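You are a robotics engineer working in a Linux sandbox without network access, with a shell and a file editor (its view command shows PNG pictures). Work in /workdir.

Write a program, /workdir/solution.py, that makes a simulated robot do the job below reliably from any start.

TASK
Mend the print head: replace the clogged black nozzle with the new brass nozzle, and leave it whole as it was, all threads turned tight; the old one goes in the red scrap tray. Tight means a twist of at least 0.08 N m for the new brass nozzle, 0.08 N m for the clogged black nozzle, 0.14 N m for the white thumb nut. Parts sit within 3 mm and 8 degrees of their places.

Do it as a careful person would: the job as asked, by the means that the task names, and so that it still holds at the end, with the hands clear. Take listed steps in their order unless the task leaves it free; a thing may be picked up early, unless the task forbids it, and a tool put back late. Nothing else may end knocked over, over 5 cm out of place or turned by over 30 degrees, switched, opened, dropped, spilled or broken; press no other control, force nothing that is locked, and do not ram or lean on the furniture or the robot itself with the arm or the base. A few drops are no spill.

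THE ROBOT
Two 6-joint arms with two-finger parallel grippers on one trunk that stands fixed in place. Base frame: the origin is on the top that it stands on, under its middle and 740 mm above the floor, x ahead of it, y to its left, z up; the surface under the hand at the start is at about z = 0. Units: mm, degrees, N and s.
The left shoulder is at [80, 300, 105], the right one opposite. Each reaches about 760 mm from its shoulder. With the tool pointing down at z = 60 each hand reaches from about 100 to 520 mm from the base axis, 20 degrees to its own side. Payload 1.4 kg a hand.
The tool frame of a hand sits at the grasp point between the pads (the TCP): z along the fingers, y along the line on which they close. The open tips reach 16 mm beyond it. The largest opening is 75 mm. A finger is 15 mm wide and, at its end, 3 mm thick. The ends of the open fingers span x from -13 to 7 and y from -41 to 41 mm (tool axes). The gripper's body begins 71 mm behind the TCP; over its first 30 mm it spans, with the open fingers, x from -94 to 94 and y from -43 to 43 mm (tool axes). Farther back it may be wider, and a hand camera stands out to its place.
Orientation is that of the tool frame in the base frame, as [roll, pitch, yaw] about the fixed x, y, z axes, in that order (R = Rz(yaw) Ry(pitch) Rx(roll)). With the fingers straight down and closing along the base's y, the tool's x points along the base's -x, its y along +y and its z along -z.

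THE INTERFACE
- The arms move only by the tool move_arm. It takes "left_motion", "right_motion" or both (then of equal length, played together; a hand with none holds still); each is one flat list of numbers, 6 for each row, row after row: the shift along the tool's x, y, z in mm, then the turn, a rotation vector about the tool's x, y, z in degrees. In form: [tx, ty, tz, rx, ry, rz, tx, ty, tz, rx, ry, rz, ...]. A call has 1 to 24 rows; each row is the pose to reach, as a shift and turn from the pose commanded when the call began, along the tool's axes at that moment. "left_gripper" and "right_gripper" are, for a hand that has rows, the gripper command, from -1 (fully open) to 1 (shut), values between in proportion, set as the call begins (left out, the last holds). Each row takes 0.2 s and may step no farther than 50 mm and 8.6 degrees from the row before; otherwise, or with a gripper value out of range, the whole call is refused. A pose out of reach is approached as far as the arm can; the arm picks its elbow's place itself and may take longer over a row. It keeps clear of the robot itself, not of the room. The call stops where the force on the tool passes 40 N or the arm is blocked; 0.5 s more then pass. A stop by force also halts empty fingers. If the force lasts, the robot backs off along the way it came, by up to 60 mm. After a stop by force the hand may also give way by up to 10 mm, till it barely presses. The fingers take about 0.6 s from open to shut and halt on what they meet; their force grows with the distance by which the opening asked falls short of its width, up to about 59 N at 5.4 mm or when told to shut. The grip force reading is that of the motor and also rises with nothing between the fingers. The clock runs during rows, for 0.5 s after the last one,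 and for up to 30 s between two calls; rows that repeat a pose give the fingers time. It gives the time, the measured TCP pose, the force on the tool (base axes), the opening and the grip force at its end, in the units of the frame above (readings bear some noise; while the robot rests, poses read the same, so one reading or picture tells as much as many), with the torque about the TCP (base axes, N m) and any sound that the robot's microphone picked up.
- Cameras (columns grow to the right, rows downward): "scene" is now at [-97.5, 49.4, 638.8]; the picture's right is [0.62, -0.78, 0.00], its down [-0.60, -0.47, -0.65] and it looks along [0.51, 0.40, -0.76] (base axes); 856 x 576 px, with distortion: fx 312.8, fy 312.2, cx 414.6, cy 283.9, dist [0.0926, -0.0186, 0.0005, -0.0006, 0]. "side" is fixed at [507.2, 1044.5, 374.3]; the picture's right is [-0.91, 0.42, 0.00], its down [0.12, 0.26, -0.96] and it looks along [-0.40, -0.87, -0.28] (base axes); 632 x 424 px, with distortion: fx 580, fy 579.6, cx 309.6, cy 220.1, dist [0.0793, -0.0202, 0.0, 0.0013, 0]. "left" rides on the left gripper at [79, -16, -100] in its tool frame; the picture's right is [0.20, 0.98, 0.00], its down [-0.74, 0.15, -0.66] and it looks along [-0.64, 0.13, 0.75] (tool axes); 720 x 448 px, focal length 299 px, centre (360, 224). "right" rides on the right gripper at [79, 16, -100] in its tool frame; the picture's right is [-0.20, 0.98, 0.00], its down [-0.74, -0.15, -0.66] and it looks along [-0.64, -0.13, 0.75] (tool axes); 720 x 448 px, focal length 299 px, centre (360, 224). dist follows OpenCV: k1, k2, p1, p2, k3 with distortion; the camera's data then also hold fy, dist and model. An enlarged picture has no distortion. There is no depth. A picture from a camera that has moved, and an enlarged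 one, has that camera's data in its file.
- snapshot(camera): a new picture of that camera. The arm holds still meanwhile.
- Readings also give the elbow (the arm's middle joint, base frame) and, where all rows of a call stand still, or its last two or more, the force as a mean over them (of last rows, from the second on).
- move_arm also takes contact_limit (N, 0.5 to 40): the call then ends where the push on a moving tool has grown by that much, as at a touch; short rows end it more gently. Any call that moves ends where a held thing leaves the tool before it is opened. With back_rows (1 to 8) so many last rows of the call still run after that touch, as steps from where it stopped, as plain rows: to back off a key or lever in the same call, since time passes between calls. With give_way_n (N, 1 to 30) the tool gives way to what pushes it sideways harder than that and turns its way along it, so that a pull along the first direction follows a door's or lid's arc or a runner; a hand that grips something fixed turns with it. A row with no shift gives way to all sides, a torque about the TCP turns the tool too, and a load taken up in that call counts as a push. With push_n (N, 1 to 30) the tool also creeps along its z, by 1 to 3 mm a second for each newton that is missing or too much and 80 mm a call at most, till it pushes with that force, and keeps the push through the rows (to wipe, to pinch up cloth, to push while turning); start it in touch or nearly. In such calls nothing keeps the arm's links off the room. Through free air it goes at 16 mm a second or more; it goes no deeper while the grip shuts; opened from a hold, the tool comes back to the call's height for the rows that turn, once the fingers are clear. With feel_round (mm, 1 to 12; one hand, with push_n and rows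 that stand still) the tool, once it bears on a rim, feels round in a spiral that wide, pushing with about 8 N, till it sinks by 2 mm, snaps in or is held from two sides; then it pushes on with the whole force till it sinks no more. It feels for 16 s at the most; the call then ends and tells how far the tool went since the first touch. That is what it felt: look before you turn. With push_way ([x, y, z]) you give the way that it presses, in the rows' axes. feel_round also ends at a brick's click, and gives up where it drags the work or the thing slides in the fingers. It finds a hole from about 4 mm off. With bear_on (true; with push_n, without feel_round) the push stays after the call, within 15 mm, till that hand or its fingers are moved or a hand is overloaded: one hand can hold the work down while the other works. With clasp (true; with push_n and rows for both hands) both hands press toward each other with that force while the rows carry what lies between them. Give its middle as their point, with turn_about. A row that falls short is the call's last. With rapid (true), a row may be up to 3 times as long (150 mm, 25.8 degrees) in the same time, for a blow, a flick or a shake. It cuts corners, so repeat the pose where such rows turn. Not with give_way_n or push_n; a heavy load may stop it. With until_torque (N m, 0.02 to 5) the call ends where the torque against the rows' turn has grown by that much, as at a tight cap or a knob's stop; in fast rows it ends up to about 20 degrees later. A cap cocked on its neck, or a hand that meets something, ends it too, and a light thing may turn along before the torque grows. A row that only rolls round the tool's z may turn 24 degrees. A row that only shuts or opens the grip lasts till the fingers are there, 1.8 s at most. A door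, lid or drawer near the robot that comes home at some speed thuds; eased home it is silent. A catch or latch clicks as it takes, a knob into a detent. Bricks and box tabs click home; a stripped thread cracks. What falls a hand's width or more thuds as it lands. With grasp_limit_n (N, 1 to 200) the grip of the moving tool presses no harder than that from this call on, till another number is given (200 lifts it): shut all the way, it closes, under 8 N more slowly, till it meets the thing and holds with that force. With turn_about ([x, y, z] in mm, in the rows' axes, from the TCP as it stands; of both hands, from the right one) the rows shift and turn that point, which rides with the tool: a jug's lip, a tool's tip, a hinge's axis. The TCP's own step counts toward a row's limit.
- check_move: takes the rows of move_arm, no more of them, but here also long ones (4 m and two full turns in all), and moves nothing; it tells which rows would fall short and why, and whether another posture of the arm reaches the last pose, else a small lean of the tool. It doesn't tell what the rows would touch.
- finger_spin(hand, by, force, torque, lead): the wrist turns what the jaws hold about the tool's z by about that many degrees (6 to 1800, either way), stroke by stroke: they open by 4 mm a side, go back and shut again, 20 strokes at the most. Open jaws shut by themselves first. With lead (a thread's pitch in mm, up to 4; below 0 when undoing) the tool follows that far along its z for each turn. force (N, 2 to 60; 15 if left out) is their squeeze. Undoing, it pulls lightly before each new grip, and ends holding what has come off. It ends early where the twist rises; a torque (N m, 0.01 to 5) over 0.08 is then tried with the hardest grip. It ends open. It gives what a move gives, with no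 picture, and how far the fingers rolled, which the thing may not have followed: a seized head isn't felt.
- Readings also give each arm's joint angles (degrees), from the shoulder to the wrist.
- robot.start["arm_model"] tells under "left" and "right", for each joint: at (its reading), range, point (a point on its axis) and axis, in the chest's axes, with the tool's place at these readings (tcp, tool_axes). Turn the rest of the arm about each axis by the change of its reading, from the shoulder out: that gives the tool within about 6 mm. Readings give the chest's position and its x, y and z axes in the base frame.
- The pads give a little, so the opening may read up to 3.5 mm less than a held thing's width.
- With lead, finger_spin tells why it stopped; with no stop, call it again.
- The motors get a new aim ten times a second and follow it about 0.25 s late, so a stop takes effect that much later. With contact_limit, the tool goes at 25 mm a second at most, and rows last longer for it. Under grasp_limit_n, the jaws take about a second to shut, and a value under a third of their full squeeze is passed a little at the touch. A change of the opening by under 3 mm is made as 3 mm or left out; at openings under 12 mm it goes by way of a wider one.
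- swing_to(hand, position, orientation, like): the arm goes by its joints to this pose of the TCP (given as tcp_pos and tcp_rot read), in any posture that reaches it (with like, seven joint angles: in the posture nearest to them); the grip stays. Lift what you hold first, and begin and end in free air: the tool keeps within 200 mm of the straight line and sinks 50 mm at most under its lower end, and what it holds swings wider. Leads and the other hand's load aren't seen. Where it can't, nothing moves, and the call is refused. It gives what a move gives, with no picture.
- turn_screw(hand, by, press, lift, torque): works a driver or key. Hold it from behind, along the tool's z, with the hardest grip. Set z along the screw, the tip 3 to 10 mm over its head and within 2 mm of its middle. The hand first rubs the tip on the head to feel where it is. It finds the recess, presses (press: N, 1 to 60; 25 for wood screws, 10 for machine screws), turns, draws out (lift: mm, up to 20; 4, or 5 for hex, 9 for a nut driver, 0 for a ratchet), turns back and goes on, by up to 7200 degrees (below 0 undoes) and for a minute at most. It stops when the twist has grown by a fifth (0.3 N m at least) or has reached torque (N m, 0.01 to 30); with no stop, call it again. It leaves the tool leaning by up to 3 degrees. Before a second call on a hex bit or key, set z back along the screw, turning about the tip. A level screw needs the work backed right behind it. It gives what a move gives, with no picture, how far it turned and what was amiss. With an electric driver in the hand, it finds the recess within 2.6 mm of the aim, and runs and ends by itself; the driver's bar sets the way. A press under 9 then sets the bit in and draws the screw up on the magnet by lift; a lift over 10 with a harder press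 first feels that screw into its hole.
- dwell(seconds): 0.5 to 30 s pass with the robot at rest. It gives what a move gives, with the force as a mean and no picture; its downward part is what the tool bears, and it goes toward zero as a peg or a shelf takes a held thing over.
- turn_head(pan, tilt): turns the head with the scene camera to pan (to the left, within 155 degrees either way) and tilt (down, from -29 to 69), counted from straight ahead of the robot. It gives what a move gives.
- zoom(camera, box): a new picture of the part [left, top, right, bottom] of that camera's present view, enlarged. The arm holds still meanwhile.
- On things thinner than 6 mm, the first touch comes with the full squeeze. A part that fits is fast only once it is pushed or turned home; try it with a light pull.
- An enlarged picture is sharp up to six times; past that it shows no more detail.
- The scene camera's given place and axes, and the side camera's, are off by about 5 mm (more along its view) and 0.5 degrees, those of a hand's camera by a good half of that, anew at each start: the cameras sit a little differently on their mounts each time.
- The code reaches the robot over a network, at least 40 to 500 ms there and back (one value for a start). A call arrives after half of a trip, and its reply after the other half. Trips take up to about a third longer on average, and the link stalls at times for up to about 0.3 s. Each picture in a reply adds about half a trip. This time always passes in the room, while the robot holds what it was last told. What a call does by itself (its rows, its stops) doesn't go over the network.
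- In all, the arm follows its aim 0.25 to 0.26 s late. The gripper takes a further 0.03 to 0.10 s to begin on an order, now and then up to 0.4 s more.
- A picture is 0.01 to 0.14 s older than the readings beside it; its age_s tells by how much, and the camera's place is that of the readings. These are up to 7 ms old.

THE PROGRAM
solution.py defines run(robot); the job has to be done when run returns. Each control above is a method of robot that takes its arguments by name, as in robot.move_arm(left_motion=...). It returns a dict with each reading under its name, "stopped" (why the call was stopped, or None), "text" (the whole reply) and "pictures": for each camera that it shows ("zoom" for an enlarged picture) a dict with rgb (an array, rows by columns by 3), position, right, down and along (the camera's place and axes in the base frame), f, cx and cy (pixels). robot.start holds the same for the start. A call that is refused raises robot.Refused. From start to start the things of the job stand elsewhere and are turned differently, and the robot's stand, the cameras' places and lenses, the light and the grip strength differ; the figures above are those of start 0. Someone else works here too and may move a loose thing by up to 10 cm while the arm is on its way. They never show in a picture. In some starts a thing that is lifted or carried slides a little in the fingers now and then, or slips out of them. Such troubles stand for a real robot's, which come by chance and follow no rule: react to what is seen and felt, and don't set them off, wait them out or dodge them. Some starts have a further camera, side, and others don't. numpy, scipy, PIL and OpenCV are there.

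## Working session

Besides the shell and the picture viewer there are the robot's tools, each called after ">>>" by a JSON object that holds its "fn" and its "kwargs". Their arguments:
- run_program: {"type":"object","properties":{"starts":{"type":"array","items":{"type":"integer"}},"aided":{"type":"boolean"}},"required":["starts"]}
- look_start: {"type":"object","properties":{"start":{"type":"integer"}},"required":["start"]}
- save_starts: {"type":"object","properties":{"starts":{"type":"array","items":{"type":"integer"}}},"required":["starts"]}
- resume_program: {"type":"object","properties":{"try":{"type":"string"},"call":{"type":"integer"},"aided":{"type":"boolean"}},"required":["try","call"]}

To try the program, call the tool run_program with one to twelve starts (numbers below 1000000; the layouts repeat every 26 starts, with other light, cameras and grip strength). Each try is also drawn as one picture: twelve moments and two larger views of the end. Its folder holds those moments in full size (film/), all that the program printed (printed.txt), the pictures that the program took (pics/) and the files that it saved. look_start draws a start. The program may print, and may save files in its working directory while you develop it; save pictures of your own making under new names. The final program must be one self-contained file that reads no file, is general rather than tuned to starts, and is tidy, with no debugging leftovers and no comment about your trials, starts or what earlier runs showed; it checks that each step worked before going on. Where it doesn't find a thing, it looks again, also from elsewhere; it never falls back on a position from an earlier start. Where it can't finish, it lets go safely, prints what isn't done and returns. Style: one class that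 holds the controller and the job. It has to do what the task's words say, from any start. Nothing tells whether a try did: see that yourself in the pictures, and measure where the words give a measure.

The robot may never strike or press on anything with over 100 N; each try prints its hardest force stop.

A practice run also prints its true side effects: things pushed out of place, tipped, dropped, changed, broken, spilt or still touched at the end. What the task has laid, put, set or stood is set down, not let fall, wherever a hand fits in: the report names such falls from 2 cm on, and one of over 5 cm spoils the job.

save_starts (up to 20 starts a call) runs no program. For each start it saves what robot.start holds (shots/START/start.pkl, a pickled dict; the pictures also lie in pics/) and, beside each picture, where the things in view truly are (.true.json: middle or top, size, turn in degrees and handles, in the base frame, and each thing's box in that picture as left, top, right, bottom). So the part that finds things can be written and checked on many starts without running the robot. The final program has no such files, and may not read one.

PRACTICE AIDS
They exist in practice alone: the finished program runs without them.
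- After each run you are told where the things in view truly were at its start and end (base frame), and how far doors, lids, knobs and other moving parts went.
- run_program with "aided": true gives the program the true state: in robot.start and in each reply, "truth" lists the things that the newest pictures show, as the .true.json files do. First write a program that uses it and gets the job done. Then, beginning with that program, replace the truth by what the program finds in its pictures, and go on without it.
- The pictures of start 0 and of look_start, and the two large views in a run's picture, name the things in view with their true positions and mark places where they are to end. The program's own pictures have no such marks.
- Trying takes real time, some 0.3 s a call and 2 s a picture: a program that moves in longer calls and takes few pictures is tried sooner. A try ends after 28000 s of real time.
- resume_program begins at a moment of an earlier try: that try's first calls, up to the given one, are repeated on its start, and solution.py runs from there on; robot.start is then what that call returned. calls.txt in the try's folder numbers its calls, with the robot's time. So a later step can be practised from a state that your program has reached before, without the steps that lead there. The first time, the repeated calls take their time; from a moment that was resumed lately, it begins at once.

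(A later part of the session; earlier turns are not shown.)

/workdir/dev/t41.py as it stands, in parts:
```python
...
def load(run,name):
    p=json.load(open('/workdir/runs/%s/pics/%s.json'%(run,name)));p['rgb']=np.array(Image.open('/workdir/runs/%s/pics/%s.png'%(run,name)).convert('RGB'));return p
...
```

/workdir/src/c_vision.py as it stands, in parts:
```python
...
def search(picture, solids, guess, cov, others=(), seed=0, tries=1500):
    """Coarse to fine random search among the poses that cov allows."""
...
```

>>> {"fn": "run_program", "kwargs": {"starts": [3016,3043,3070,3046,3051,3035,3036,3037,3038,3039,3040,3025], "aided": false}}

```text
start 3016: the program ran to its end; ended at 917 s after 489 calls; force stops 0; side effects: none; picture: runs/045_start3016/film.png
truly, at the start (base frame, mm): fan duct middle [146.0, 175.0, 90.0], turned -135.0 degrees; new brass nozzle middle [185.0, 87.0, 9.0], turned 135.0 degrees; heater sock middle [158.0, 187.0, 80.0], turned -135.0 degrees; white thumb nut middle [128.0, 158.0, 105.0], turned -135.0 degrees; clogged black nozzle middle [158.0, 187.0, 86.0], turned -135.0 degrees; red scrap tray inside top [322.0, 431.0, 4.0], turned -124.0 degrees; red scrap tray middle [322.0, 431.0, 14.0], turned -124.0 degrees; print head leaflet middle [356.0, 17.0, 133.0], turned -126.0 degrees; brass brush middle [52.0, -505.0, 9.0], turned -123.0 degrees
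truly, at the end (base frame, mm): fan duct middle [145.0, 176.0, 90.0], turned -133.0 degrees; new brass nozzle middle [158.0, 187.0, 86.0], turned 59.0 degrees; heater sock middle [158.0, 187.0, 80.0], turned 163.0 degrees; white thumb nut middle [128.0, 158.0, 104.0], turned 97.0 degrees; clogged black nozzle middle [318.0, 436.0, 13.0], turned -125.0 degrees; red scrap tray inside top [323.0, 430.0, 4.0], turned -124.0 degrees; red scrap tray middle [323.0, 430.0, 14.0], turned -124.0 degrees; print head leaflet middle [356.0, 17.0, 133.0], turned -126.0 degrees; nozzle stand middle [-7.0, 114.0, 9.0], turned -159.0 degrees; brass brush middle [52.0, -505.0, 9.0], turned -123.0 degrees
The print head is mended and the old nozzle lies in the tray.

start 3043: the program ran to its end; ended at 1014 s after 502 calls; force stops 0; side effects: none; picture: runs/045_start3043/film.png
truly, at the start (base frame, mm): fan duct middle [287.0, 317.0, 90.0], turned -135.0 degrees; new brass nozzle middle [132.0, 200.0, 9.0], turned -22.0 degrees; heater sock middle [299.0, 329.0, 80.0], turned -135.0 degrees; white thumb nut middle [269.0, 299.0, 105.0], turned -135.0 degrees; red scrap tray inside top [433.0, 566.0, 4.0], turned -145.0 degrees; print head leaflet middle [527.0, 148.0, 133.0], turned -132.0 degrees; brass brush middle [194.0, -363.0, 9.0], turned -123.0 degrees; red scrap tray middle [433.0, 566.0, 14.0], turned -145.0 degrees; nozzle stand middle [156.0, 114.0, 9.0], turned -128.0 degrees
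truly, at the end (base frame, mm): fan duct middle [287.0, 316.0, 90.0], turned -135.0 degrees; new brass nozzle middle [299.0, 329.0, 86.0], turned 151.0 degrees; heater sock middle [299.0, 329.0, 80.0], turned 133.0 degrees; white thumb nut middle [269.0, 299.0, 105.0], turned 81.0 degrees; clogged black nozzle middle [437.0, 562.0, 13.0], turned 125.0 degrees; red scrap tray inside top [436.0, 568.0, 4.0], turned -145.0 degrees; nozzle stand middle [156.0, 114.0, 9.0], turned -128.0 degrees; brass brush middle [194.0, -363.0, 9.0], turned -123.0 degrees; print head leaflet middle [527.0, 148.0, 133.0], turned -132.0 degrees
The print head is mended and the old nozzle lies in the tray.

start 3070: the program ran to its end; ended at 986 s after 506 calls; force stops 0; side effects: none; picture: runs/045_start3070/film.png
truly, at the start (base frame, mm): fan duct middle [320.0, -349.0, 90.0], turned -45.0 degrees; new brass nozzle middle [246.0, -391.0, 9.0], turned 38.0 degrees; heater sock middle [308.0, -337.0, 80.0], turned -45.0 degrees; white thumb nut middle [337.0, -367.0, 105.0], turned -45.0 degrees; clogged black nozzle middle [308.0, -337.0, 86.0], turned -45.0 degrees; red scrap tray inside top [122.0, -96.0, 4.0], turned -71.0 degrees; mug middle [180.0, 363.0, 48.0], turned 155.0 degrees; print head leaflet middle [484.0, -114.0, 133.0], turned -38.0 degrees; nozzle stand middle [481.0, -443.0, 9.0], turned -14.0 degrees; red scrap tray middle [122.0, -96.0, 14.0], turned -71.0 degrees
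truly, at the end (base frame, mm): fan duct middle [319.0, -349.0, 90.0], turned -45.0 degrees; new brass nozzle middle [308.0, -337.0, 86.0], turned 113.0 degrees; heater sock middle [308.0, -337.0, 80.0], turned 90.0 degrees; white thumb nut middle [337.0, -367.0, 105.0], turned 56.0 degrees; clogged black nozzle middle [135.0, -93.0, 14.0], turned 61.0 degrees; red scrap tray inside top [118.0, -92.0, 4.0], turned -71.0 degrees; mug middle [180.0, 363.0, 48.0], turned 155.0 degrees; print head leaflet middle [484.0, -114.0, 133.0], turned -38.0 degrees; red scrap tray middle [118.0, -92.0, 14.0], turned -71.0 degrees; nozzle stand middle [481.0, -443.0, 9.0], turned -14.0 degrees
The print head is mended and the old nozzle lies in the tray.

start 3046: the program ran to its end; ended at 927 s after 500 calls; force stops 0; side effects: none; picture: runs/045_start3046/film.png
truly, at the start (base frame, mm): fan duct middle [129.0, 77.0, 90.0], turned -90.0 degrees; new brass nozzle middle [90.0, -44.0, 9.0], turned 47.0 degrees; heater sock middle [129.0, 94.0, 80.0], turned -90.0 degrees; white thumb nut middle [129.0, 52.0, 105.0], turned -90.0 degrees; clogged black nozzle middle [129.0, 94.0, 86.0], turned -90.0 degrees; red scrap tray inside top [222.0, 408.0, 4.0], turned -58.0 degrees; red scrap tray middle [222.0, 408.0, 14.0], turned -58.0 degrees; brass brush middle [544.0, -470.0, 9.0], turned -78.0 degrees; print head leaflet middle [429.0, 39.0, 133.0], turned -83.0 degrees; nozzle stand middle [178.0, -138.0, 9.0], turned -91.0 degrees
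truly, at the end (base frame, mm): fan duct middle [129.0, 77.0, 90.0], turned -90.0 degrees; new brass nozzle middle [129.0, 94.0, 86.0], turned 67.0 degrees; heater sock middle [129.0, 94.0, 80.0], turned 106.0 degrees; white thumb nut middle [129.0, 52.0, 105.0], turned -73.0 degrees; clogged black nozzle middle [224.0, 407.0, 13.0], turned -121.0 degrees; red scrap tray inside top [225.0, 407.0, 4.0], turned -58.0 degrees; nozzle stand middle [178.0, -138.0, 9.0], turned -91.0 degrees; brass brush middle [544.0, -470.0, 9.0], turned -78.0 degrees; print head leaflet middle [429.0, 39.0, 133.0], turned -83.0 degrees; red scrap tray middle [225.0, 407.0, 14.0], turned -58.0 degrees
The print head is mended and the old nozzle lies in the tray.

start 3051: the program ran to its end; ended at 990 s after 534 calls; force stops 0; side effects: none; picture: runs/045_start3051/film.png
truly, at the start (base frame, mm): fan duct middle [146.0, 175.0, 90.0], turned -135.0 degrees; new brass nozzle middle [82.0, 67.0, 9.0], turned -118.0 degrees; heater sock middle [158.0, 187.0, 80.0], turned -135.0 degrees; white thumb nut middle [128.0, 158.0, 105.0], turned -135.0 degrees; clogged black nozzle middle [158.0, 187.0, 86.0], turned -135.0 degrees; red scrap tray inside top [313.0, 300.0, 4.0], turned -147.0 degrees; red scrap tray middle [313.0, 300.0, 14.0], turned -147.0 degrees; print head leaflet middle [351.0, 41.0, 133.0], turned -139.0 degrees; nozzle stand middle [30.0, 96.0, 9.0], turned -130.0 degrees
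truly, at the end (base frame, mm): fan duct middle [145.0, 176.0, 90.0], turned -133.0 degrees; new brass nozzle middle [158.0, 187.0, 86.0], turned 77.0 degrees; heater sock middle [158.0, 187.0, 80.0], turned 174.0 degrees; white thumb nut middle [128.0, 158.0, 105.0], turned 68.0 degrees; clogged black nozzle middle [306.0, 321.0, 14.0], turned -149.0 degrees; red scrap tray inside top [314.0, 298.0, 4.0], turned -147.0 degrees; red scrap tray middle [314.0, 298.0, 14.0], turned -147.0 degrees; print head leaflet middle [351.0, 41.0, 133.0], turned -139.0 degrees; nozzle stand middle [30.0, 96.0, 9.0], turned -130.0 degrees
Try 1 with the new nozzle: the new nozzle is no longer as it was.
The print head is mended and the old nozzle lies in the tray.

start 3035: the program ran to its end; ended at 1064 s after 499 calls; force stops 0; side effects: none; picture: runs/045_start3035/film.png
truly, at the start (base frame, mm): fan duct middle [178.0, -208.0, 90.0], turned -45.0 degrees; new brass nozzle middle [252.0, -421.0, 9.0], turned -33.0 degrees; heater sock middle [166.0, -196.0, 80.0], turned -45.0 degrees; white thumb nut middle [196.0, -226.0, 105.0], turned -45.0 degrees; clogged black nozzle middle [166.0, -196.0, 86.0], turned -45.0 degrees; red scrap tray inside top [102.0, 115.0, 4.0], turned -83.0 degrees; nozzle stand middle [303.0, -349.0, 9.0], turned -62.0 degrees; print head leaflet middle [364.0, -135.0, 133.0], turned -46.0 degrees; red scrap tray middle [102.0, 115.0, 14.0], turned -83.0 degrees; mug middle [38.0, 505.0, 48.0], turned 155.0 degrees
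truly, at the end (base frame, mm): fan duct middle [179.0, -208.0, 90.0], turned -45.0 degrees; new brass nozzle middle [166.0, -196.0, 86.0], turned 162.0 degrees; heater sock middle [166.0, -196.0, 80.0], turned -52.0 degrees; white thumb nut middle [196.0, -226.0, 104.0], turned 113.0 degrees; clogged black nozzle middle [114.0, 80.0, 14.0], turned -10.0 degrees; red scrap tray inside top [102.0, 117.0, 4.0], turned -83.0 degrees; nozzle stand middle [303.0, -349.0, 9.0], turned -62.0 degrees; red scrap tray middle [102.0, 117.0, 14.0], turned -83.0 degrees; print head leaflet middle [364.0, -135.0, 133.0], turned -46.0 degrees; mug middle [38.0, 505.0, 48.0], turned 155.0 degrees
Try 1 with the thumb nut: the thumb nut is no longer as it was.
The print head is mended and the old nozzle lies in the tray.

start 3036: the program ran to its end; ended at 993 s after 535 calls; force stops 0; side effects: none; picture: runs/045_start3036/film.png
truly, at the start (base frame, mm): fan duct middle [284.0, -314.0, 90.0], turned -45.0 degrees; new brass nozzle middle [310.0, -257.0, 9.0], turned 138.0 degrees; heater sock middle [272.0, -302.0, 80.0], turned -45.0 degrees; white thumb nut middle [302.0, -332.0, 105.0], turned -45.0 degrees; clogged black nozzle middle [272.0, -302.0, 86.0], turned -45.0 degrees; red scrap tray inside top [167.0, -146.0, 4.0], turned -18.0 degrees; nozzle stand middle [394.0, -364.0, 9.0], turned -47.0 degrees; mug middle [144.0, 399.0, 48.0], turned 155.0 degrees; red scrap tray middle [167.0, -146.0, 14.0], turned -18.0 degrees; print head leaflet middle [513.0, -157.0, 133.0], turned -51.0 degrees
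truly, at the end (base frame, mm): fan duct middle [284.0, -314.0, 90.0], turned -45.0 degrees; new brass nozzle middle [272.0, -302.0, 86.0], turned 125.0 degrees; heater sock middle [272.0, -302.0, 80.0], turned -174.0 degrees; white thumb nut middle [302.0, -332.0, 104.0], turned -101.0 degrees; clogged black nozzle middle [168.0, -144.0, 13.0], turned -93.0 degrees; red scrap tray inside top [173.0, -145.0, 4.0], turned -18.0 degrees; nozzle stand middle [394.0, -364.0, 9.0], turned -47.0 degrees; mug middle [144.0, 399.0, 48.0], turned 155.0 degrees; red scrap tray middle [173.0, -145.0, 14.0], turned -18.0 degrees; print head leaflet middle [513.0, -157.0, 133.0], turned -51.0 degrees
Try 1 with the new nozzle: something lies where the new nozzle is to be set down.
Try 1 with the heater sock: the heater sock is no longer as it was.
The print head is mended and the old nozzle lies in the tray.

start 3037: the program ran to its end; ended at 975 s after 480 calls; force stops 0; side effects: none; picture: runs/045_start3037/film.png
truly, at the start (base frame, mm): fan duct middle [320.0, -349.0, 90.0], turned -45.0 degrees; new brass nozzle middle [443.0, -331.0, 9.0], turned 149.0 degrees; heater sock middle [308.0, -337.0, 80.0], turned -45.0 degrees; white thumb nut middle [337.0, -367.0, 105.0], turned -45.0 degrees; clogged black nozzle middle [308.0, -337.0, 86.0], turned -45.0 degrees; red scrap tray inside top [299.0, -223.0, 4.0], turned -29.0 degrees; red scrap tray middle [299.0, -223.0, 14.0], turned -29.0 degrees; mug middle [180.0, 363.0, 48.0], turned 155.0 degrees; print head leaflet middle [545.0, -173.0, 133.0], turned -35.0 degrees; nozzle stand middle [274.0, -487.0, 9.0], turned -69.0 degrees
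truly, at the end (base frame, mm): fan duct middle [320.0, -350.0, 90.0], turned -45.0 degrees; new brass nozzle middle [308.0, -337.0, 86.0], turned -135.0 degrees; heater sock middle [308.0, -337.0, 80.0], turned -95.0 degrees; white thumb nut middle [337.0, -367.0, 105.0], turned 132.0 degrees; clogged black nozzle middle [296.0, -225.0, 13.0], turned -30.0 degrees; red scrap tray inside top [301.0, -220.0, 4.0], turned -29.0 degrees; mug middle [180.0, 363.0, 48.0], turned 155.0 degrees; red scrap tray middle [301.0, -220.0, 14.0], turned -29.0 degrees; print head leaflet middle [545.0, -173.0, 133.0], turned -35.0 degrees; nozzle stand middle [274.0, -487.0, 9.0], turned -69.0 degrees
The print head is mended and the old nozzle lies in the tray.

start 3038: the program ran to its end; ended at 1095 s after 495 calls; force stops 0; side effects: none; picture: runs/045_start3038/film.png
truly, at the start (base frame, mm): fan duct middle [320.0, -349.0, 90.0], turned -45.0 degrees; new brass nozzle middle [479.0, -508.0, 9.0], turned -155.0 degrees; heater sock middle [308.0, -337.0, 80.0], turned -45.0 degrees; white thumb nut middle [337.0, -367.0, 105.0], turned -45.0 degrees; clogged black nozzle middle [308.0, -337.0, 86.0], turned -45.0 degrees; red scrap tray inside top [216.0, -82.0, 4.0], turned -46.0 degrees; print head leaflet middle [545.0, -205.0, 133.0], turned -61.0 degrees; mug middle [180.0, 363.0, 48.0], turned 155.0 degrees; nozzle stand middle [320.0, -469.0, 9.0], turned -49.0 degrees; red scrap tray middle [216.0, -82.0, 14.0], turned -46.0 degrees
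truly, at the end (base frame, mm): fan duct middle [319.0, -350.0, 90.0], turned -45.0 degrees; new brass nozzle middle [308.0, -337.0, 86.0], turned -41.0 degrees; heater sock middle [308.0, -337.0, 80.0], turned -174.0 degrees; white thumb nut middle [337.0, -367.0, 105.0], turned 131.0 degrees; clogged black nozzle middle [218.0, -80.0, 13.0], turned -92.0 degrees; red scrap tray inside top [218.0, -82.0, 4.0], turned -46.0 degrees; mug middle [180.0, 363.0, 48.0], turned 155.0 degrees; red scrap tray middle [218.0, -82.0, 14.0], turned -46.0 degrees; print head leaflet middle [545.0, -205.0, 133.0], turned -61.0 degrees; nozzle stand middle [320.0, -469.0, 9.0], turned -49.0 degrees
Try 1 with the new nozzle: the new nozzle is no longer as it was.
The print head is mended and the old nozzle lies in the tray.

start 3039: the program ran to its end; ended at 1053 s after 503 calls; force stops 0; side effects: none; picture: runs/045_start3039/film.png
truly, at the start (base frame, mm): fan duct middle [320.0, -349.0, 90.0], turned -45.0 degrees; new brass nozzle middle [475.0, -388.0, 9.0], turned -37.0 degrees; heater sock middle [308.0, -337.0, 80.0], turned -45.0 degrees; white thumb nut middle [337.0, -367.0, 105.0], turned -45.0 degrees; clogged black nozzle middle [308.0, -337.0, 86.0], turned -45.0 degrees; red scrap tray inside top [106.0, -105.0, 4.0], turned -5.0 degrees; print head leaflet middle [520.0, -172.0, 133.0], turned -35.0 degrees; mug middle [180.0, 363.0, 48.0], turned 155.0 degrees; nozzle stand middle [521.0, -491.0, 9.0], turned -29.0 degrees; red scrap tray middle [106.0, -105.0, 14.0], turned -5.0 degrees
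truly, at the end (base frame, mm): fan duct middle [319.0, -350.0, 90.0], turned -45.0 degrees; new brass nozzle middle [308.0, -337.0, 86.0], turned -136.0 degrees; heater sock middle [308.0, -337.0, 80.0], turned 27.0 degrees; white thumb nut middle [337.0, -367.0, 105.0], turned 47.0 degrees; clogged black nozzle middle [115.0, -100.0, 13.0], turned 54.0 degrees; red scrap tray inside top [102.0, -101.0, 4.0], turned -5.0 degrees; mug middle [180.0, 363.0, 48.0], turned 155.0 degrees; red scrap tray middle [102.0, -101.0, 14.0], turned -5.0 degrees; print head leaflet middle [520.0, -172.0, 133.0], turned -35.0 degrees; nozzle stand middle [521.0, -491.0, 9.0], turned -29.0 degrees
The print head is mended and the old nozzle lies in the tray.

start 3040: the program ran to its end; ended at 1147 s after 658 calls; force stops 2, the hardest at 103 N; side effects: none; picture: runs/045_start3040/film.png
truly, at the start (base frame, mm): fan duct middle [420.0, 249.0, 90.0], turned 45.0 degrees; new brass nozzle middle [452.0, 409.0, 9.0], turned -117.0 degrees; heater sock middle [408.0, 237.0, 80.0], turned 45.0 degrees; white thumb nut middle [438.0, 267.0, 105.0], turned 44.0 degrees; clogged black nozzle middle [408.0, 237.0, 86.0], turned 45.0 degrees; red scrap tray inside top [191.0, 38.0, 4.0], turned 28.0 degrees; nozzle stand middle [543.0, 358.0, 9.0], turned 9.0 degrees; print head leaflet middle [333.0, 492.0, 133.0], turned 46.0 degrees; red scrap tray middle [191.0, 38.0, 14.0], turned 28.0 degrees
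truly, at the end (base frame, mm): fan duct middle [421.0, 249.0, 90.0], turned 45.0 degrees; new brass nozzle middle [408.0, 237.0, 86.0], turned -130.0 degrees; heater sock middle [408.0, 237.0, 80.0], turned 14.0 degrees; white thumb nut middle [438.0, 267.0, 105.0], turned -106.0 degrees; clogged black nozzle middle [179.0, 48.0, 13.0], turned 144.0 degrees; red scrap tray inside top [188.0, 34.0, 4.0], turned 29.0 degrees; red scrap tray middle [188.0, 34.0, 14.0], turned 29.0 degrees; print head leaflet middle [333.0, 492.0, 133.0], turned 46.0 degrees; nozzle stand middle [543.0, 358.0, 9.0], turned 10.0 degrees
Try 1 with the thumb nut: the thumb nut is no longer as it was.
Try 2 with the thumb nut: the thumb nut slipped out of the fingers.
Try 3 with the thumb nut: the fingers slid off the thumb nut.
Try 4 with the thumb nut: the fingers slid off the thumb nut.
The print head is mended and the old nozzle lies in the tray.

start 3025: the program ran to its end; ended at 944 s after 517 calls; force stops 0; side effects: none; picture: runs/045_start3025/film.png
truly, at the start (base frame, mm): fan duct middle [146.0, 175.0, 90.0], turned -135.0 degrees; new brass nozzle middle [82.0, 67.0, 9.0], turned -118.0 degrees; heater sock middle [158.0, 187.0, 80.0], turned -135.0 degrees; white thumb nut middle [128.0, 158.0, 105.0], turned -135.0 degrees; clogged black nozzle middle [158.0, 187.0, 86.0], turned -135.0 degrees; red scrap tray inside top [313.0, 300.0, 4.0], turned -147.0 degrees; red scrap tray middle [313.0, 300.0, 14.0], turned -147.0 degrees; print head leaflet middle [351.0, 41.0, 133.0], turned -139.0 degrees; brass brush middle [52.0, -505.0, 9.0], turned -123.0 degrees; nozzle stand middle [30.0, 96.0, 9.0], turned -130.0 degrees
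truly, at the end (base frame, mm): fan duct middle [145.0, 176.0, 90.0], turned -133.0 degrees; new brass nozzle middle [158.0, 187.0, 86.0], turned 91.0 degrees; heater sock middle [158.0, 187.0, 80.0], turned 164.0 degrees; white thumb nut middle [128.0, 158.0, 105.0], turned 49.0 degrees; clogged black nozzle middle [320.0, 308.0, 14.0], turned -163.0 degrees; red scrap tray inside top [315.0, 298.0, 4.0], turned -147.0 degrees; red scrap tray middle [315.0, 298.0, 14.0], turned -147.0 degrees; print head leaflet middle [351.0, 41.0, 133.0], turned -139.0 degrees; brass brush middle [52.0, -505.0, 9.0], turned -123.0 degrees; nozzle stand middle [30.0, 96.0, 9.0], turned -130.0 degrees
The print head is mended and the old nozzle lies in the tray.
```

```bash
cd /workdir; ls runs/045_start3040 | head; ls runs/045_start3040/pics | wc -l; cat runs/045_start3040/printed.txt; awk '$1>=415' runs/045_start3040/calls.txt | awk '{printf "%s:%s:%s ",$1,$2,substr($4,1,1)}' | cut -c1-3500; cat dev/pm.py
```

```text
calls.txt
film
film.png
pics
printed.txt
solution.py
406
Try 1 with the thumb nut: the thumb nut is no longer as it was.
Try 2 with the thumb nut: the thumb nut slipped out of the fingers.
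Try 3 with the thumb nut: the fingers slid off the thumb nut.
Try 4 with the thumb nut: the fingers slid off the thumb nut.
The print head is mended and the old nozzle lies in the tray.
415:710.5:z 416:712.5:m 417:714.3:m 418:714.4:z 419:715.9:m 420:721.5:m 421:726.1:m 422:726.2:z 423:728.8:m 424:728.9:z 425:731.5:m 426:731.6:z 427:734.2:m 428:734.3:z 429:736.9:m 430:736.9:z 431:740.1:m 432:740.2:z 433:745.0:m 434:745.8:m 435:749.2:m 436:749.3:z 437:750.6:m 438:751.4:m 439:752.8:m 440:757.0:m 441:758.0:m 442:761.6:m 443:761.6:z 444:764.0:m 445:765.0:m 446:766.8:m 447:766.9:z 448:768.6:m 449:768.7:s 450:768.9:z 451:769.7:z 452:770.5:z 453:775.9:z 454:780.8:z 455:783.6:m 456:783.7:s 457:783.9:z 458:792.8:m 459:798.1:m 460:798.2:z 461:801.0:m 462:801.1:z 463:804.0:m 464:804.1:z 465:807.0:m 466:807.1:z 467:810.9:m 468:810.9:z 469:812.7:m 470:814.1:m 471:816.7:m 472:816.8:z 473:827.7:m 474:829.5:m 475:830.7:m 476:830.8:s 477:830.9:z 478:837.9:m 479:841.9:m 480:842.0:z 481:844.5:m 482:844.7:z 483:847.3:m 484:847.4:z 485:851.0:m 486:851.1:z 487:852.6:m 488:852.7:z 489:854.8:m 490:857.6:m 491:857.7:z 492:861.9:m 493:862.0:z 494:865.0:m 495:865.1:z 496:868.0:m 497:868.1:z 498:871.1:m 499:871.2:z 500:874.1:m 501:874.2:z 502:875.9:m 503:877.7:m 504:877.8:z 505:879.3:m 506:884.8:m 507:890.2:m 508:890.3:z 509:893.0:m 510:893.0:z 511:895.6:m 512:895.7:z 513:898.2:m 514:898.3:z 515:901.5:m 516:901.6:z 517:903.2:m 518:903.2:z 519:904.6:m 520:908.9:m 521:909.6:m 522:913.1:m 523:913.2:z 524:914.7:m 525:915.9:m 526:920.1:m 527:921.0:m 528:924.4:m 529:924.5:z 530:925.9:m 531:926.7:m 532:928.1:m 533:932.3:m 534:933.3:m 535:936.7:m 536:936.8:z 537:938.2:m 538:939.6:m 539:943.8:m 540:944.8:m 541:948.4:m 542:948.5:z 543:949.9:m 544:951.1:m 545:955.3:m 546:956.3:m 547:959.7:m 548:959.8:z 549:961.1:m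 550:961.9:m 551:962.7:m 552:964.3:m 553:968.5:m 554:969.5:m 555:972.9:m 556:973.0:z 557:974.4:m 558:975.8:m 559:980.1:m 560:981.0:m 561:984.4:m 562:984.5:z 563:985.9:m 564:987.1:m 565:991.3:m 566:992.3:m 567:995.8:m 568:995.9:z 569:997.2:m 570:998.6:m 571:1002.8:m 572:1003.8:m 573:1007.2:m 574:1007.3:z 575:1008.7:m 576:1009.4:m 577:1010.2:m 578:1011.6:m 579:1015.8:m 580:1016.8:m 581:1020.2:m 582:1020.3:z 583:1021.7:m 584:1022.5:m 585:1023.4:m 586:1024.8:m 587:1029.0:m 588:1030.0:m 589:1033.3:m 590:1033.4:z 591:1034.8:m 592:1035.5:m 593:1036.9:m 594:1039.9:m 595:1040.9:m 596:1042.5:m 597:1044.1:m 598:1045.0:m 599:1047.6:m 600:1047.7:z 601:1049.8:m 602:1055.4:m 603:1056.8:m 604:1056.8:z 605:1059.4:m 606:1059.5:z 607:1062.0:m 608:1062.1:z 609:1064.6:m 610:1064.7:z 611:1067.2:m 612:1067.2:z 613:1070.6:m 614:1070.8:z 615:1072.1:m 616:1072.2:z 617:1073.5:m 618:1073.6:z 619:1078.3:m 620:1079.1:m 621:1082.5:m 622:1082.6:z 623:1083.9:m 624:1084.7:m 625:1086.1:m 626:1090.5:m 627:1091.5:m 628:1093.2:m 629:1094.2:m 630:1096.7:m 631:1096.8:z 632:1098.9:m 633:1104.4:m 634:1108.4:m 635:1108.5:z 636:1111.0:m 637:1111.1:z 638:1114.4:m 639:1114.5:z 640:1119.3:m 641:1120.0:m 642:1123.5:m 643:1123.5:z 644:1124.8:m 645:1125.7:m 646:1126.4:m 647:1128.2:m 648:1132.4:m 649:1133.4:m 650:1134.6:m 651:1134.7:z 652:1136.1:m 653:1137.5:m 654:1138.8:m 655:1139.8:m 656:1141.7:m 657:1141.7:z 658:1146.9:m 
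"montage of the program's own pictures by call number: pm.py RUN_startS cols width call..."
import sys,glob,cv2,numpy as np
run,cols,w=sys.argv[1],int(sys.argv[2]),int(sys.argv[3])
calls=[l.split() for l in open('/workdir/runs/%s/calls.txt'%run) if l[0].isdigit()]
pc=[int(c[0]) for c in calls if c[3] in('zoom','snapshot')]
files=sorted(glob.glob('/workdir/runs/%s/pics/*.png'%run),key=lambda f:int(f.split('/')[-1].split('_')[0]))
files=[f for f in files if not f.split('/')[-1].startswith('000_')]
print(len(pc),len(files),[f.split('/')[-1] for f in files[:4]])
ims=[]
for c in map(int,sys.argv[4:]):
    k=int(np.argmin(np.abs(np.array(pc)-c)));im=cv2.imread(files[k]);im=cv2.resize(im,(w,int(w*.625)),interpolation=cv2.INTER_AREA)
    cv2.putText(im,'%d %s'%(pc[k],files[k].split('/')[-1]),(4,16),0,.5,(0,255,255),1);ims.append(im)
while len(ims)%cols: ims.append(ims[0]*0)
cv2.imwrite('/workdir/v/a.png',np.vstack([np.hstack(ims[i:i+cols]) for i in range(0,len(ims),cols)]))
```

View /workdir/runs/045_start3040/film.png

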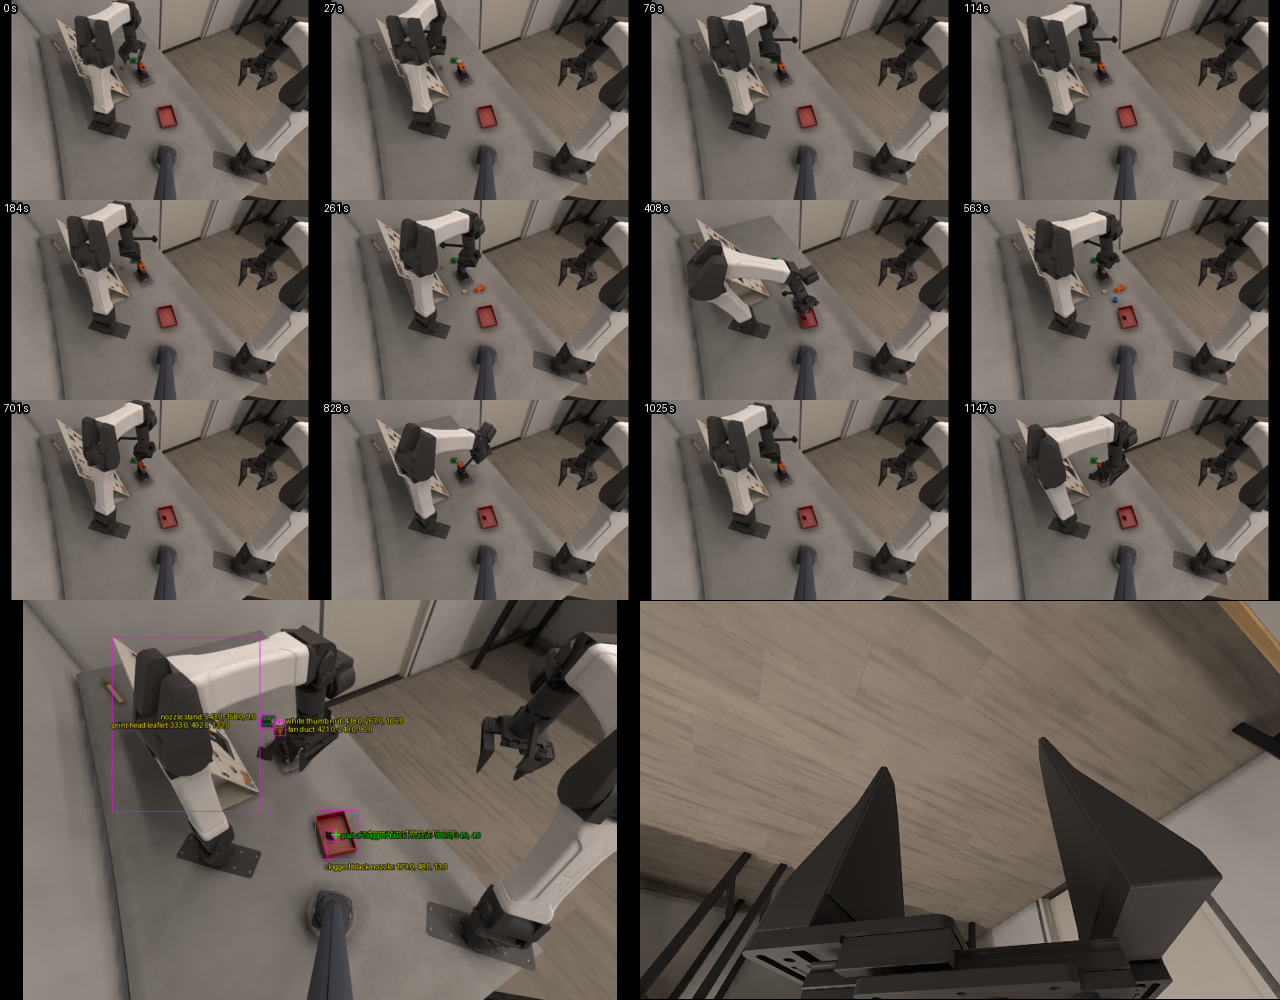

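```bash
cd /workdir && cat > solution.py <<'E'
import pickle
def run(robot):
    s=robot.start
    print('\n'.join(l for l in s['text'].split('\n') if not l.startswith(('right_','chest','head pan'))))
    pickle.dump({k:v for k,v in s.items() if k!='pictures'},open('reply.pkl','wb'))
E
python3 dev/pm.py 045_start3040 3 420 466 472 476 480 651 657; cat src/d_arm.py | sed -n 1,58p
```

```text
199 199 ['001_scene.png', '002_zoom.png', '003_scene.png', '005_zoom.png']

# ---------------------------------------------------------------- the arm's kinematics (radians)

JOINTS = [0, 1, 3, 4, 5, 6]


def arm_model(start, hand):
    """The six joints that move, signed so that the first and the last count anticlockwise from above."""
    model = start["arm_model"][hand]
    chest = pose(start["chest position"], np.array(start["chest axes"]).T)
    tool = chest @ pose(model["tcp"], Rotation.from_matrix(np.array(model["tool_axes"]).T).as_matrix())
    ways = unit(np.array(model["axis"])[JOINTS] @ chest[:3, :3].T)
    signs = np.sign([ways[0, 2], 1, 1, 1, 1, -ways[5] @ tool[:3, 2]])
    return Bag(zero=np.array(model["at"])[JOINTS] * signs * DEG, signs=signs, tool=tool,
               limits=np.sort(np.array(model["range"])[JOINTS].T * signs * DEG, axis=0),
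               points=carry(chest, np.array(model["point"])[JOINTS]), ways=ways * signs[:, None])


def links(arm, q):
    """How each link lies at the joint angles q, compared with the model's posture."""
    T, frames = np.eye(4), []
    for R, point in zip(turn(arm.ways * (q - arm.zero)[:, None]), arm.points):
        T = T @ pose(point - R @ point, R)
        frames.append(T)
    return np.array(frames)


def forward(arm, q):
    return links(arm, q)[-1] @ arm.tool


def joints_for(arm, target, q):
    """The joint angles near q that put the tool at target, or None; limits are not applied."""
    for _ in range(40):
        frames = links(arm, q)
        T = frames[-1] @ arm.tool
        miss = np.r_[target[:3, 3] - T[:3, 3], 200 * T[:3, :3] @ offset(T, target)[3:]]
        if np.abs(miss).max() < 0.01:
            return q
        ways = np.einsum("kij,kj->ki", frames[:, :3, :3], arm.ways)
        points = np.einsum("kij,kj->ki", frames[:, :3, :3], arm.points) + frames[:, :3, 3]
        J = np.c_[np.cross(ways, T[:3, 3] - points), 200 * ways].T
        step = np.linalg.solve(J.T @ J + 4 * np.eye(6), J.T @ miss)
        q = q + step * min(1, 0.5 / np.abs(step).max())
    return None


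def posture(arm, target):
    """The joint angles that put the tool at target with the elbow up, or None; limits are not applied."""
    q = np.array([heading(target[:3, 3] - arm.points[0]), 10 * DEG, 90 * DEG, 80 * DEG, 90 * DEG, 0.0])
    q[5] = -offset(forward(arm, q), target)[5]
    q = joints_for(arm, target, q)
    if q is not None:
        q[5] = (q[5] + np.pi) % (2 * np.pi) - np.pi
    return q


def way_length(a, b):
```

View /workdir/v/a.png

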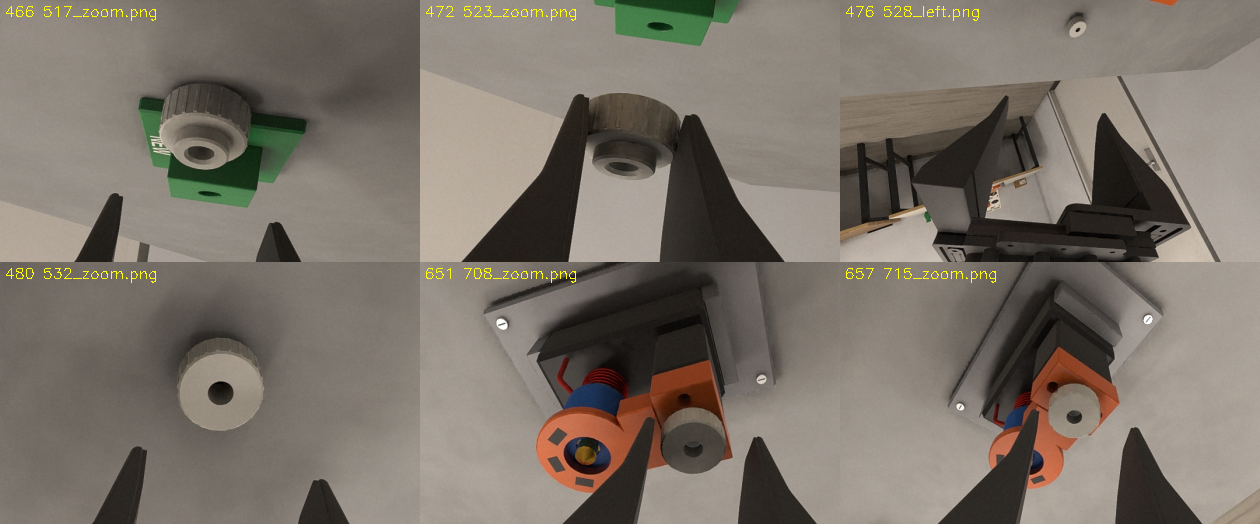

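>>> {"fn": "resume_program", "kwargs": {"try": "045_start3040", "call": 473}}

```text
start 3040: the program ran to its end; ended at 828 s after 0 calls; force stops 0; side effects: none; picture: runs/046_start3040/film.png
truly, at the start (base frame, mm): fan duct middle [420.0, 249.0, 90.0], turned 45.0 degrees; new brass nozzle middle [452.0, 409.0, 9.0], turned -117.0 degrees; heater sock middle [408.0, 237.0, 80.0], turned 45.0 degrees; white thumb nut middle [438.0, 267.0, 105.0], turned 44.0 degrees; clogged black nozzle middle [408.0, 237.0, 86.0], turned 45.0 degrees; red scrap tray inside top [191.0, 38.0, 4.0], turned 28.0 degrees; nozzle stand middle [543.0, 358.0, 9.0], turned 9.0 degrees; print head leaflet middle [333.0, 492.0, 133.0], turned 46.0 degrees; red scrap tray middle [191.0, 38.0, 14.0], turned 28.0 degrees
truly, at the end (base frame, mm): fan duct middle [421.0, 249.0, 90.0], turned 45.0 degrees; new brass nozzle middle [408.0, 237.0, 86.0], turned -130.0 degrees; heater sock middle [408.0, 237.0, 80.0], turned 14.0 degrees; white thumb nut middle [539.0, 219.0, 7.0], turned -108.0 degrees; clogged black nozzle middle [179.0, 48.0, 13.0], turned 144.0 degrees; red scrap tray inside top [188.0, 34.0, 4.0], turned 29.0 degrees; nozzle stand middle [543.0, 358.0, 9.0], turned 10.0 degrees; print head leaflet middle [333.0, 492.0, 133.0], turned 46.0 degrees; red scrap tray middle [188.0, 34.0, 14.0], turned 29.0 degrees
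clock: 827.7
left_tcp_pos: [474.0, 174.3, 113.2]
left_tcp_rot: [147.9, 25.3, 127.8]
left_force: [-0.6, 1.8, 1.2]
left_torque: [-0.13, -0.03, 0.0]
left_grip_width: 0.0
left_grasp_force: 26.2
left_joint angles: [26.3, 12.6, 0.0, 101.0, 30.2, 108.6, -24.7]
left_elbow: [129.8, 266.0, 362.9]
left joints allow a turn about the tool's z of: [90.0, -150.0]
heard: thud
stopped in row 15 (left hand): the held thing left the tool; the commanded pose is now the measured one
```

>>> {"fn": "resume_program", "kwargs": {"try": "045_start3040", "call": 658}}

```text
start 3040: the program ran to its end; ended at 1142 s after 0 calls; force stops 2, the hardest at 55 N; side effects: none; picture: runs/047_start3040/film.png
truly, at the start (base frame, mm): fan duct middle [420.0, 249.0, 90.0], turned 45.0 degrees; new brass nozzle middle [452.0, 409.0, 9.0], turned -117.0 degrees; heater sock middle [408.0, 237.0, 80.0], turned 45.0 degrees; white thumb nut middle [438.0, 267.0, 105.0], turned 44.0 degrees; clogged black nozzle middle [408.0, 237.0, 86.0], turned 45.0 degrees; red scrap tray inside top [191.0, 38.0, 4.0], turned 28.0 degrees; nozzle stand middle [543.0, 358.0, 9.0], turned 9.0 degrees; print head leaflet middle [333.0, 492.0, 133.0], turned 46.0 degrees; red scrap tray middle [191.0, 38.0, 14.0], turned 28.0 degrees
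truly, at the end (base frame, mm): fan duct middle [421.0, 249.0, 90.0], turned 45.0 degrees; new brass nozzle middle [408.0, 237.0, 86.0], turned -130.0 degrees; heater sock middle [408.0, 237.0, 80.0], turned 14.0 degrees; white thumb nut middle [359.0, 186.0, 11.0], turned -45.0 degrees; clogged black nozzle middle [411.0, -3.0, 13.0], turned 171.0 degrees; red scrap tray inside top [376.0, -10.0, 4.0], turned 60.0 degrees; red scrap tray middle [376.0, -10.0, 14.0], turned 60.0 degrees; print head leaflet middle [333.0, 492.0, 133.0], turned 46.0 degrees; nozzle stand middle [543.0, 358.0, 9.0], turned 10.0 degrees; mug middle [-293.0, 109.0, 48.0], turned -115.0 degrees
clock: 1141.7
left_tcp_pos: [133.6, 202.1, 67.8]
left_tcp_rot: [-164.3, -39.4, 37.1]
left_force: [1.4, -3.1, -2.2]
left_torque: [-0.08, 0.02, -0.08]
left_grip_width: 35.0
left_grasp_force: 0.0
left_joint angles: [91.9, 7.8, 0.0, 131.1, 79.8, 107.7, -39.0]
left_elbow: [57.8, 244.0, 366.9]
left hand out of reach, approached as far as the arm can: row 13 (row 13: the arm would meet the robot's body; short by 6.0 mm and 2.0 degrees)
left joints allow a turn about the tool's z of: [60.0, -150.0]
stops so far: 2, the hardest at 55 N
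```

```bash
cd /workdir && ls runs/045_start3040/film; cat runs/045_start3040/pics/715_zoom.json | head -c 900; echo; cat > dev/t47.py <<'E'
"tool pose at the pictures of a self-contained run"
import sys,glob,json;sys.path.insert(0,'/workdir/dev')
from lib import *
run,a,b=sys.argv[1],int(sys.argv[2]),int(sys.argv[3])
calls=[l.split() for l in open('/workdir/runs/%s/calls.txt'%run) if l[0].isdigit()]
pc=[int(c[0]) for c in calls if c[3] in('zoom','snapshot')]
files=sorted(glob.glob('/workdir/runs/%s/pics/*.json'%run),key=lambda f:int(f.split('/')[-1].split('_')[0]))
files=[f for f in files if not f.split('/')[-1].startswith('000_')]
for c,f in zip(pc,files):
    if a<=c<=b:
        j=json.load(open(f));print(c,f.split('/')[-1],np.array(j['position']).round(),np.array(j['along']).round(2))
E
python3 dev/t47.py 045_start3040 588 660; python3 dev/pm.py 045_start3040 4 330 583 590 600 604 614 618 622 631 635 639 643 651
```

```text
00_0s.png
01_27s.png
02_76s.png
03_114s.png
04_184s.png
05_261s.png
06_408s.png
07_563s.png
08_701s.png
09_828s.png
10_1025s.png
11_1147s.png
{"position": [461.4, 338.1, 245.2], "right": [0.9649, -0.259, 0.045], "down": [-0.2254, -0.7267, 0.6489], "along": [-0.1354, -0.6362, -0.7595], "f": 626.0, "cx": 395.6, "cy": 362.1, "age_s": 0.041}
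590 646_zoom.json [465. 183. 222.] [-0.26  0.59 -0.76]
600 656_zoom.json [297. 282. 232.] [ 0.8  -0.13 -0.58]
604 660_zoom.json [467. 186. 248.] [-0.26  0.59 -0.76]
606 662_zoom.json [469. 188. 245.] [-0.29  0.59 -0.75]
608 664_zoom.json [470. 187. 245.] [-0.28  0.59 -0.76]
610 666_zoom.json [468. 186. 246.] [-0.27  0.59 -0.76]
612 668_zoom.json [468. 185. 248.] [-0.27  0.59 -0.76]
614 670_zoom.json [469. 186. 221.] [-0.27  0.59 -0.76]
616 672_zoom.json [469. 185. 221.] [-0.27  0.59 -0.76]
618 674_zoom.json [469. 186. 221.] [-0.27  0.59 -0.76]
622 679_zoom.json [465. 183. 221.] [-0.24  0.6  -0.76]
631 688_zoom.json [379. 421. 210.] [ 0.31 -0.86 -0.42]
635 692_zoom.json [467. 187. 248.] [-0.26  0.59 -0.76]
637 694_zoom.json [468. 186. 246.] [-0.28  0.59 -0.76]
639 696_zoom.json [470. 186. 222.] [-0.28  0.59 -0.76]
643 700_zoom.json [465. 184. 222.] [-0.24  0.61 -0.76]
651 708_zoom.json [408. 336. 219.] [ 0.3  -0.6  -0.74]
657 715_zoom.json [461. 338. 245.] [-0.14 -0.64 -0.76]
199 199 ['001_scene.png', '002_zoom.png', '003_scene.png', '005_zoom.png']
```

View /workdir/v/a.png

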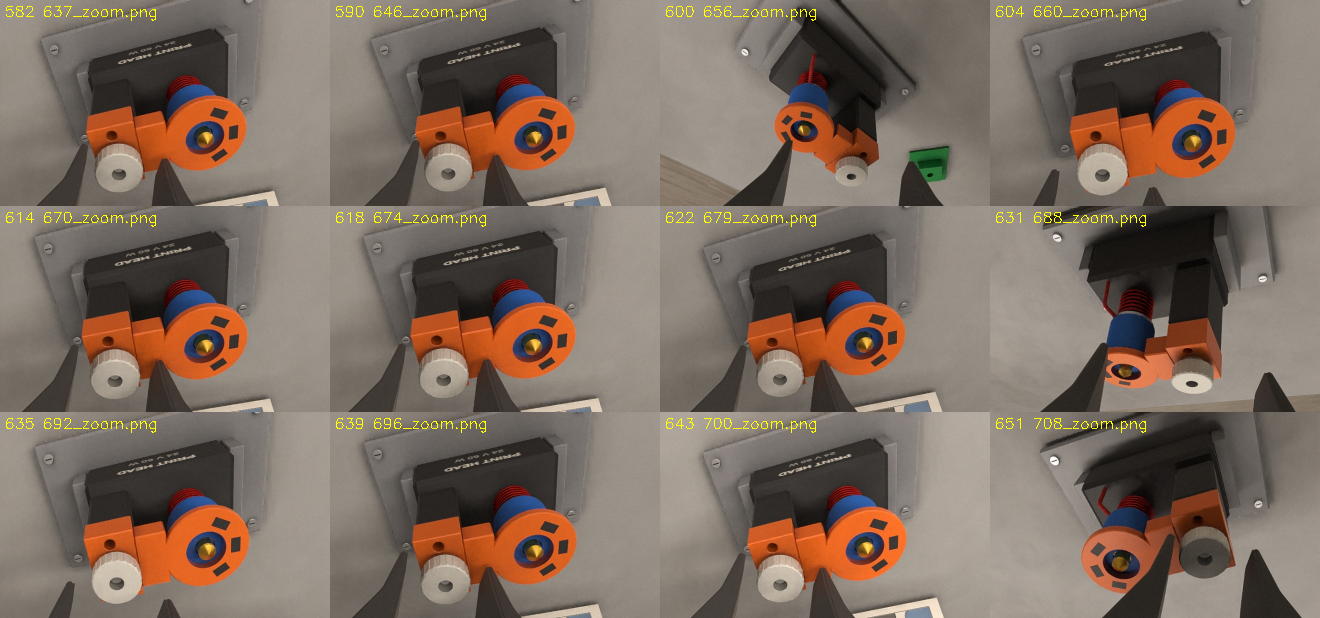

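```bash
cd /workdir; echo; grep -l "slid off" runs/0[34]*/printed.txt | tr '\n' ' '; cat > dev/t48.py <<'E'
"how far the hand is off the part's axis after each tightening stroke"
import sys,glob,re,numpy as np
rows=[]
for d in sorted(sum([glob.glob('/workdir/runs/%s*/log.txt'%r) for r in sys.argv[1:]],[])):
    name=None;first=None
    for l in open(d):
        if l.startswith('>> tighten'): name=l.split()[-1]
        elif l.startswith('>> stroke') and name: first=float(l.split()[-3])-float(l.split()[-2]);sq=float(l.split()[-1]);n=0
        elif l.startswith('>> '): name=None;first=None
        m=re.search(r"rapid.* p \[(.*?)\] z \[(.*?)\] j6 (-?\d+) F \[(.*?)\] Tz (\S+) w (\S+) (\S+)",l)
        if name and first and m and float(m.group(7))>2:
            p=np.array(m.group(1).split(),float)[:2]-((42,0) if name=='nut' else (0,0));F=np.array(m.group(4).split(),float)
            rows.append((name,first>1,float(m.group(5)),np.linalg.norm(p),np.linalg.norm(F),sq,d.split('/')[-2]))
for name in('nozzle','nut'):
    for long in(True,False):
        for tight in(False,True):
            r=[x for x in rows if x[0]==name and x[1]==long and (x[2]>.15)==tight]
            if r: print(name,'long' if long else 'short','tight' if tight else 'free',len(r),'off',np.percentile([x[3] for x in r],[50,90,100]).round(1),'F',np.percentile([x[4] for x in r],[50,90,100]).round(1),max(r,key=lambda x:x[3])[5:])
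E
echo; python3 dev/t48.py 039 041 042 044
```

```text
runs/044_start2020/printed.txt runs/045_start3040/printed.txt 
nozzle long free 181 off [3.2 4.3 5.6] F [ 5.1 13.1 18.4] (30.0, '039_start160')
nozzle long tight 46 off [2.5 3.4 4.5] F [5.3 6.9 8.1] (31.83, '041_start1324')
nozzle short tight 46 off [2.4 3.5 3.8] F [4.9 6.7 8.3] (35.5, '042_start1310')
nut long free 401 off [ 3.4  4.5 17.8] F [ 7.2 15.  19.9] (37.83, '044_start2020')
nut long tight 52 off [2.1 4.  4.9] F [5.1 7.4 8.3] (31.83, '039_start158')
nut short tight 44 off [1.5 3.3 5.8] F [5.4 7.2 9.8] (30.0, '041_start138')
```

>>> {"fn": "resume_program", "kwargs": {"try": "045_start3040", "call": 594}}

```text
start 3040: the program ran to its end; ended at 1040 s after 0 calls; force stops 2, the hardest at 55 N; side effects: none; picture: runs/048_start3040/film.png
truly, at the start (base frame, mm): fan duct middle [420.0, 249.0, 90.0], turned 45.0 degrees; new brass nozzle middle [452.0, 409.0, 9.0], turned -117.0 degrees; heater sock middle [408.0, 237.0, 80.0], turned 45.0 degrees; white thumb nut middle [438.0, 267.0, 105.0], turned 44.0 degrees; clogged black nozzle middle [408.0, 237.0, 86.0], turned 45.0 degrees; red scrap tray inside top [191.0, 38.0, 4.0], turned 28.0 degrees; nozzle stand middle [543.0, 358.0, 9.0], turned 9.0 degrees; print head leaflet middle [333.0, 492.0, 133.0], turned 46.0 degrees; red scrap tray middle [191.0, 38.0, 14.0], turned 28.0 degrees
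truly, at the end (base frame, mm): fan duct middle [421.0, 249.0, 90.0], turned 45.0 degrees; new brass nozzle middle [408.0, 237.0, 86.0], turned -130.0 degrees; heater sock middle [408.0, 237.0, 80.0], turned 14.0 degrees; white thumb nut middle [368.0, 186.0, 10.0], turned -52.0 degrees; clogged black nozzle middle [179.0, 48.0, 13.0], turned 144.0 degrees; red scrap tray inside top [188.0, 34.0, 4.0], turned 29.0 degrees; red scrap tray middle [188.0, 34.0, 14.0], turned 29.0 degrees; nozzle stand middle [543.0, 358.0, 9.0], turned 10.0 degrees; print head leaflet middle [333.0, 492.0, 133.0], turned 46.0 degrees
clock: 1040.3
left_tcp_pos: [367.5, 160.9, 42.9]
left_tcp_rot: [-151.3, -10.7, 16.8]
left_force: [3.9, -4.1, -1.5]
left_torque: [0.06, 0.04, 0.03]
left_grip_width: 0.0
left_grasp_force: 9.5
left_joint angles: [41.9, 28.1, 0.0, 96.8, 75.8, 112.9, -114.3]
left_elbow: [166.8, 204.0, 337.9]
left joints allow a turn about the tool's z of: [0.0, -240.0]
stops so far: 2, the hardest at 55 N
```

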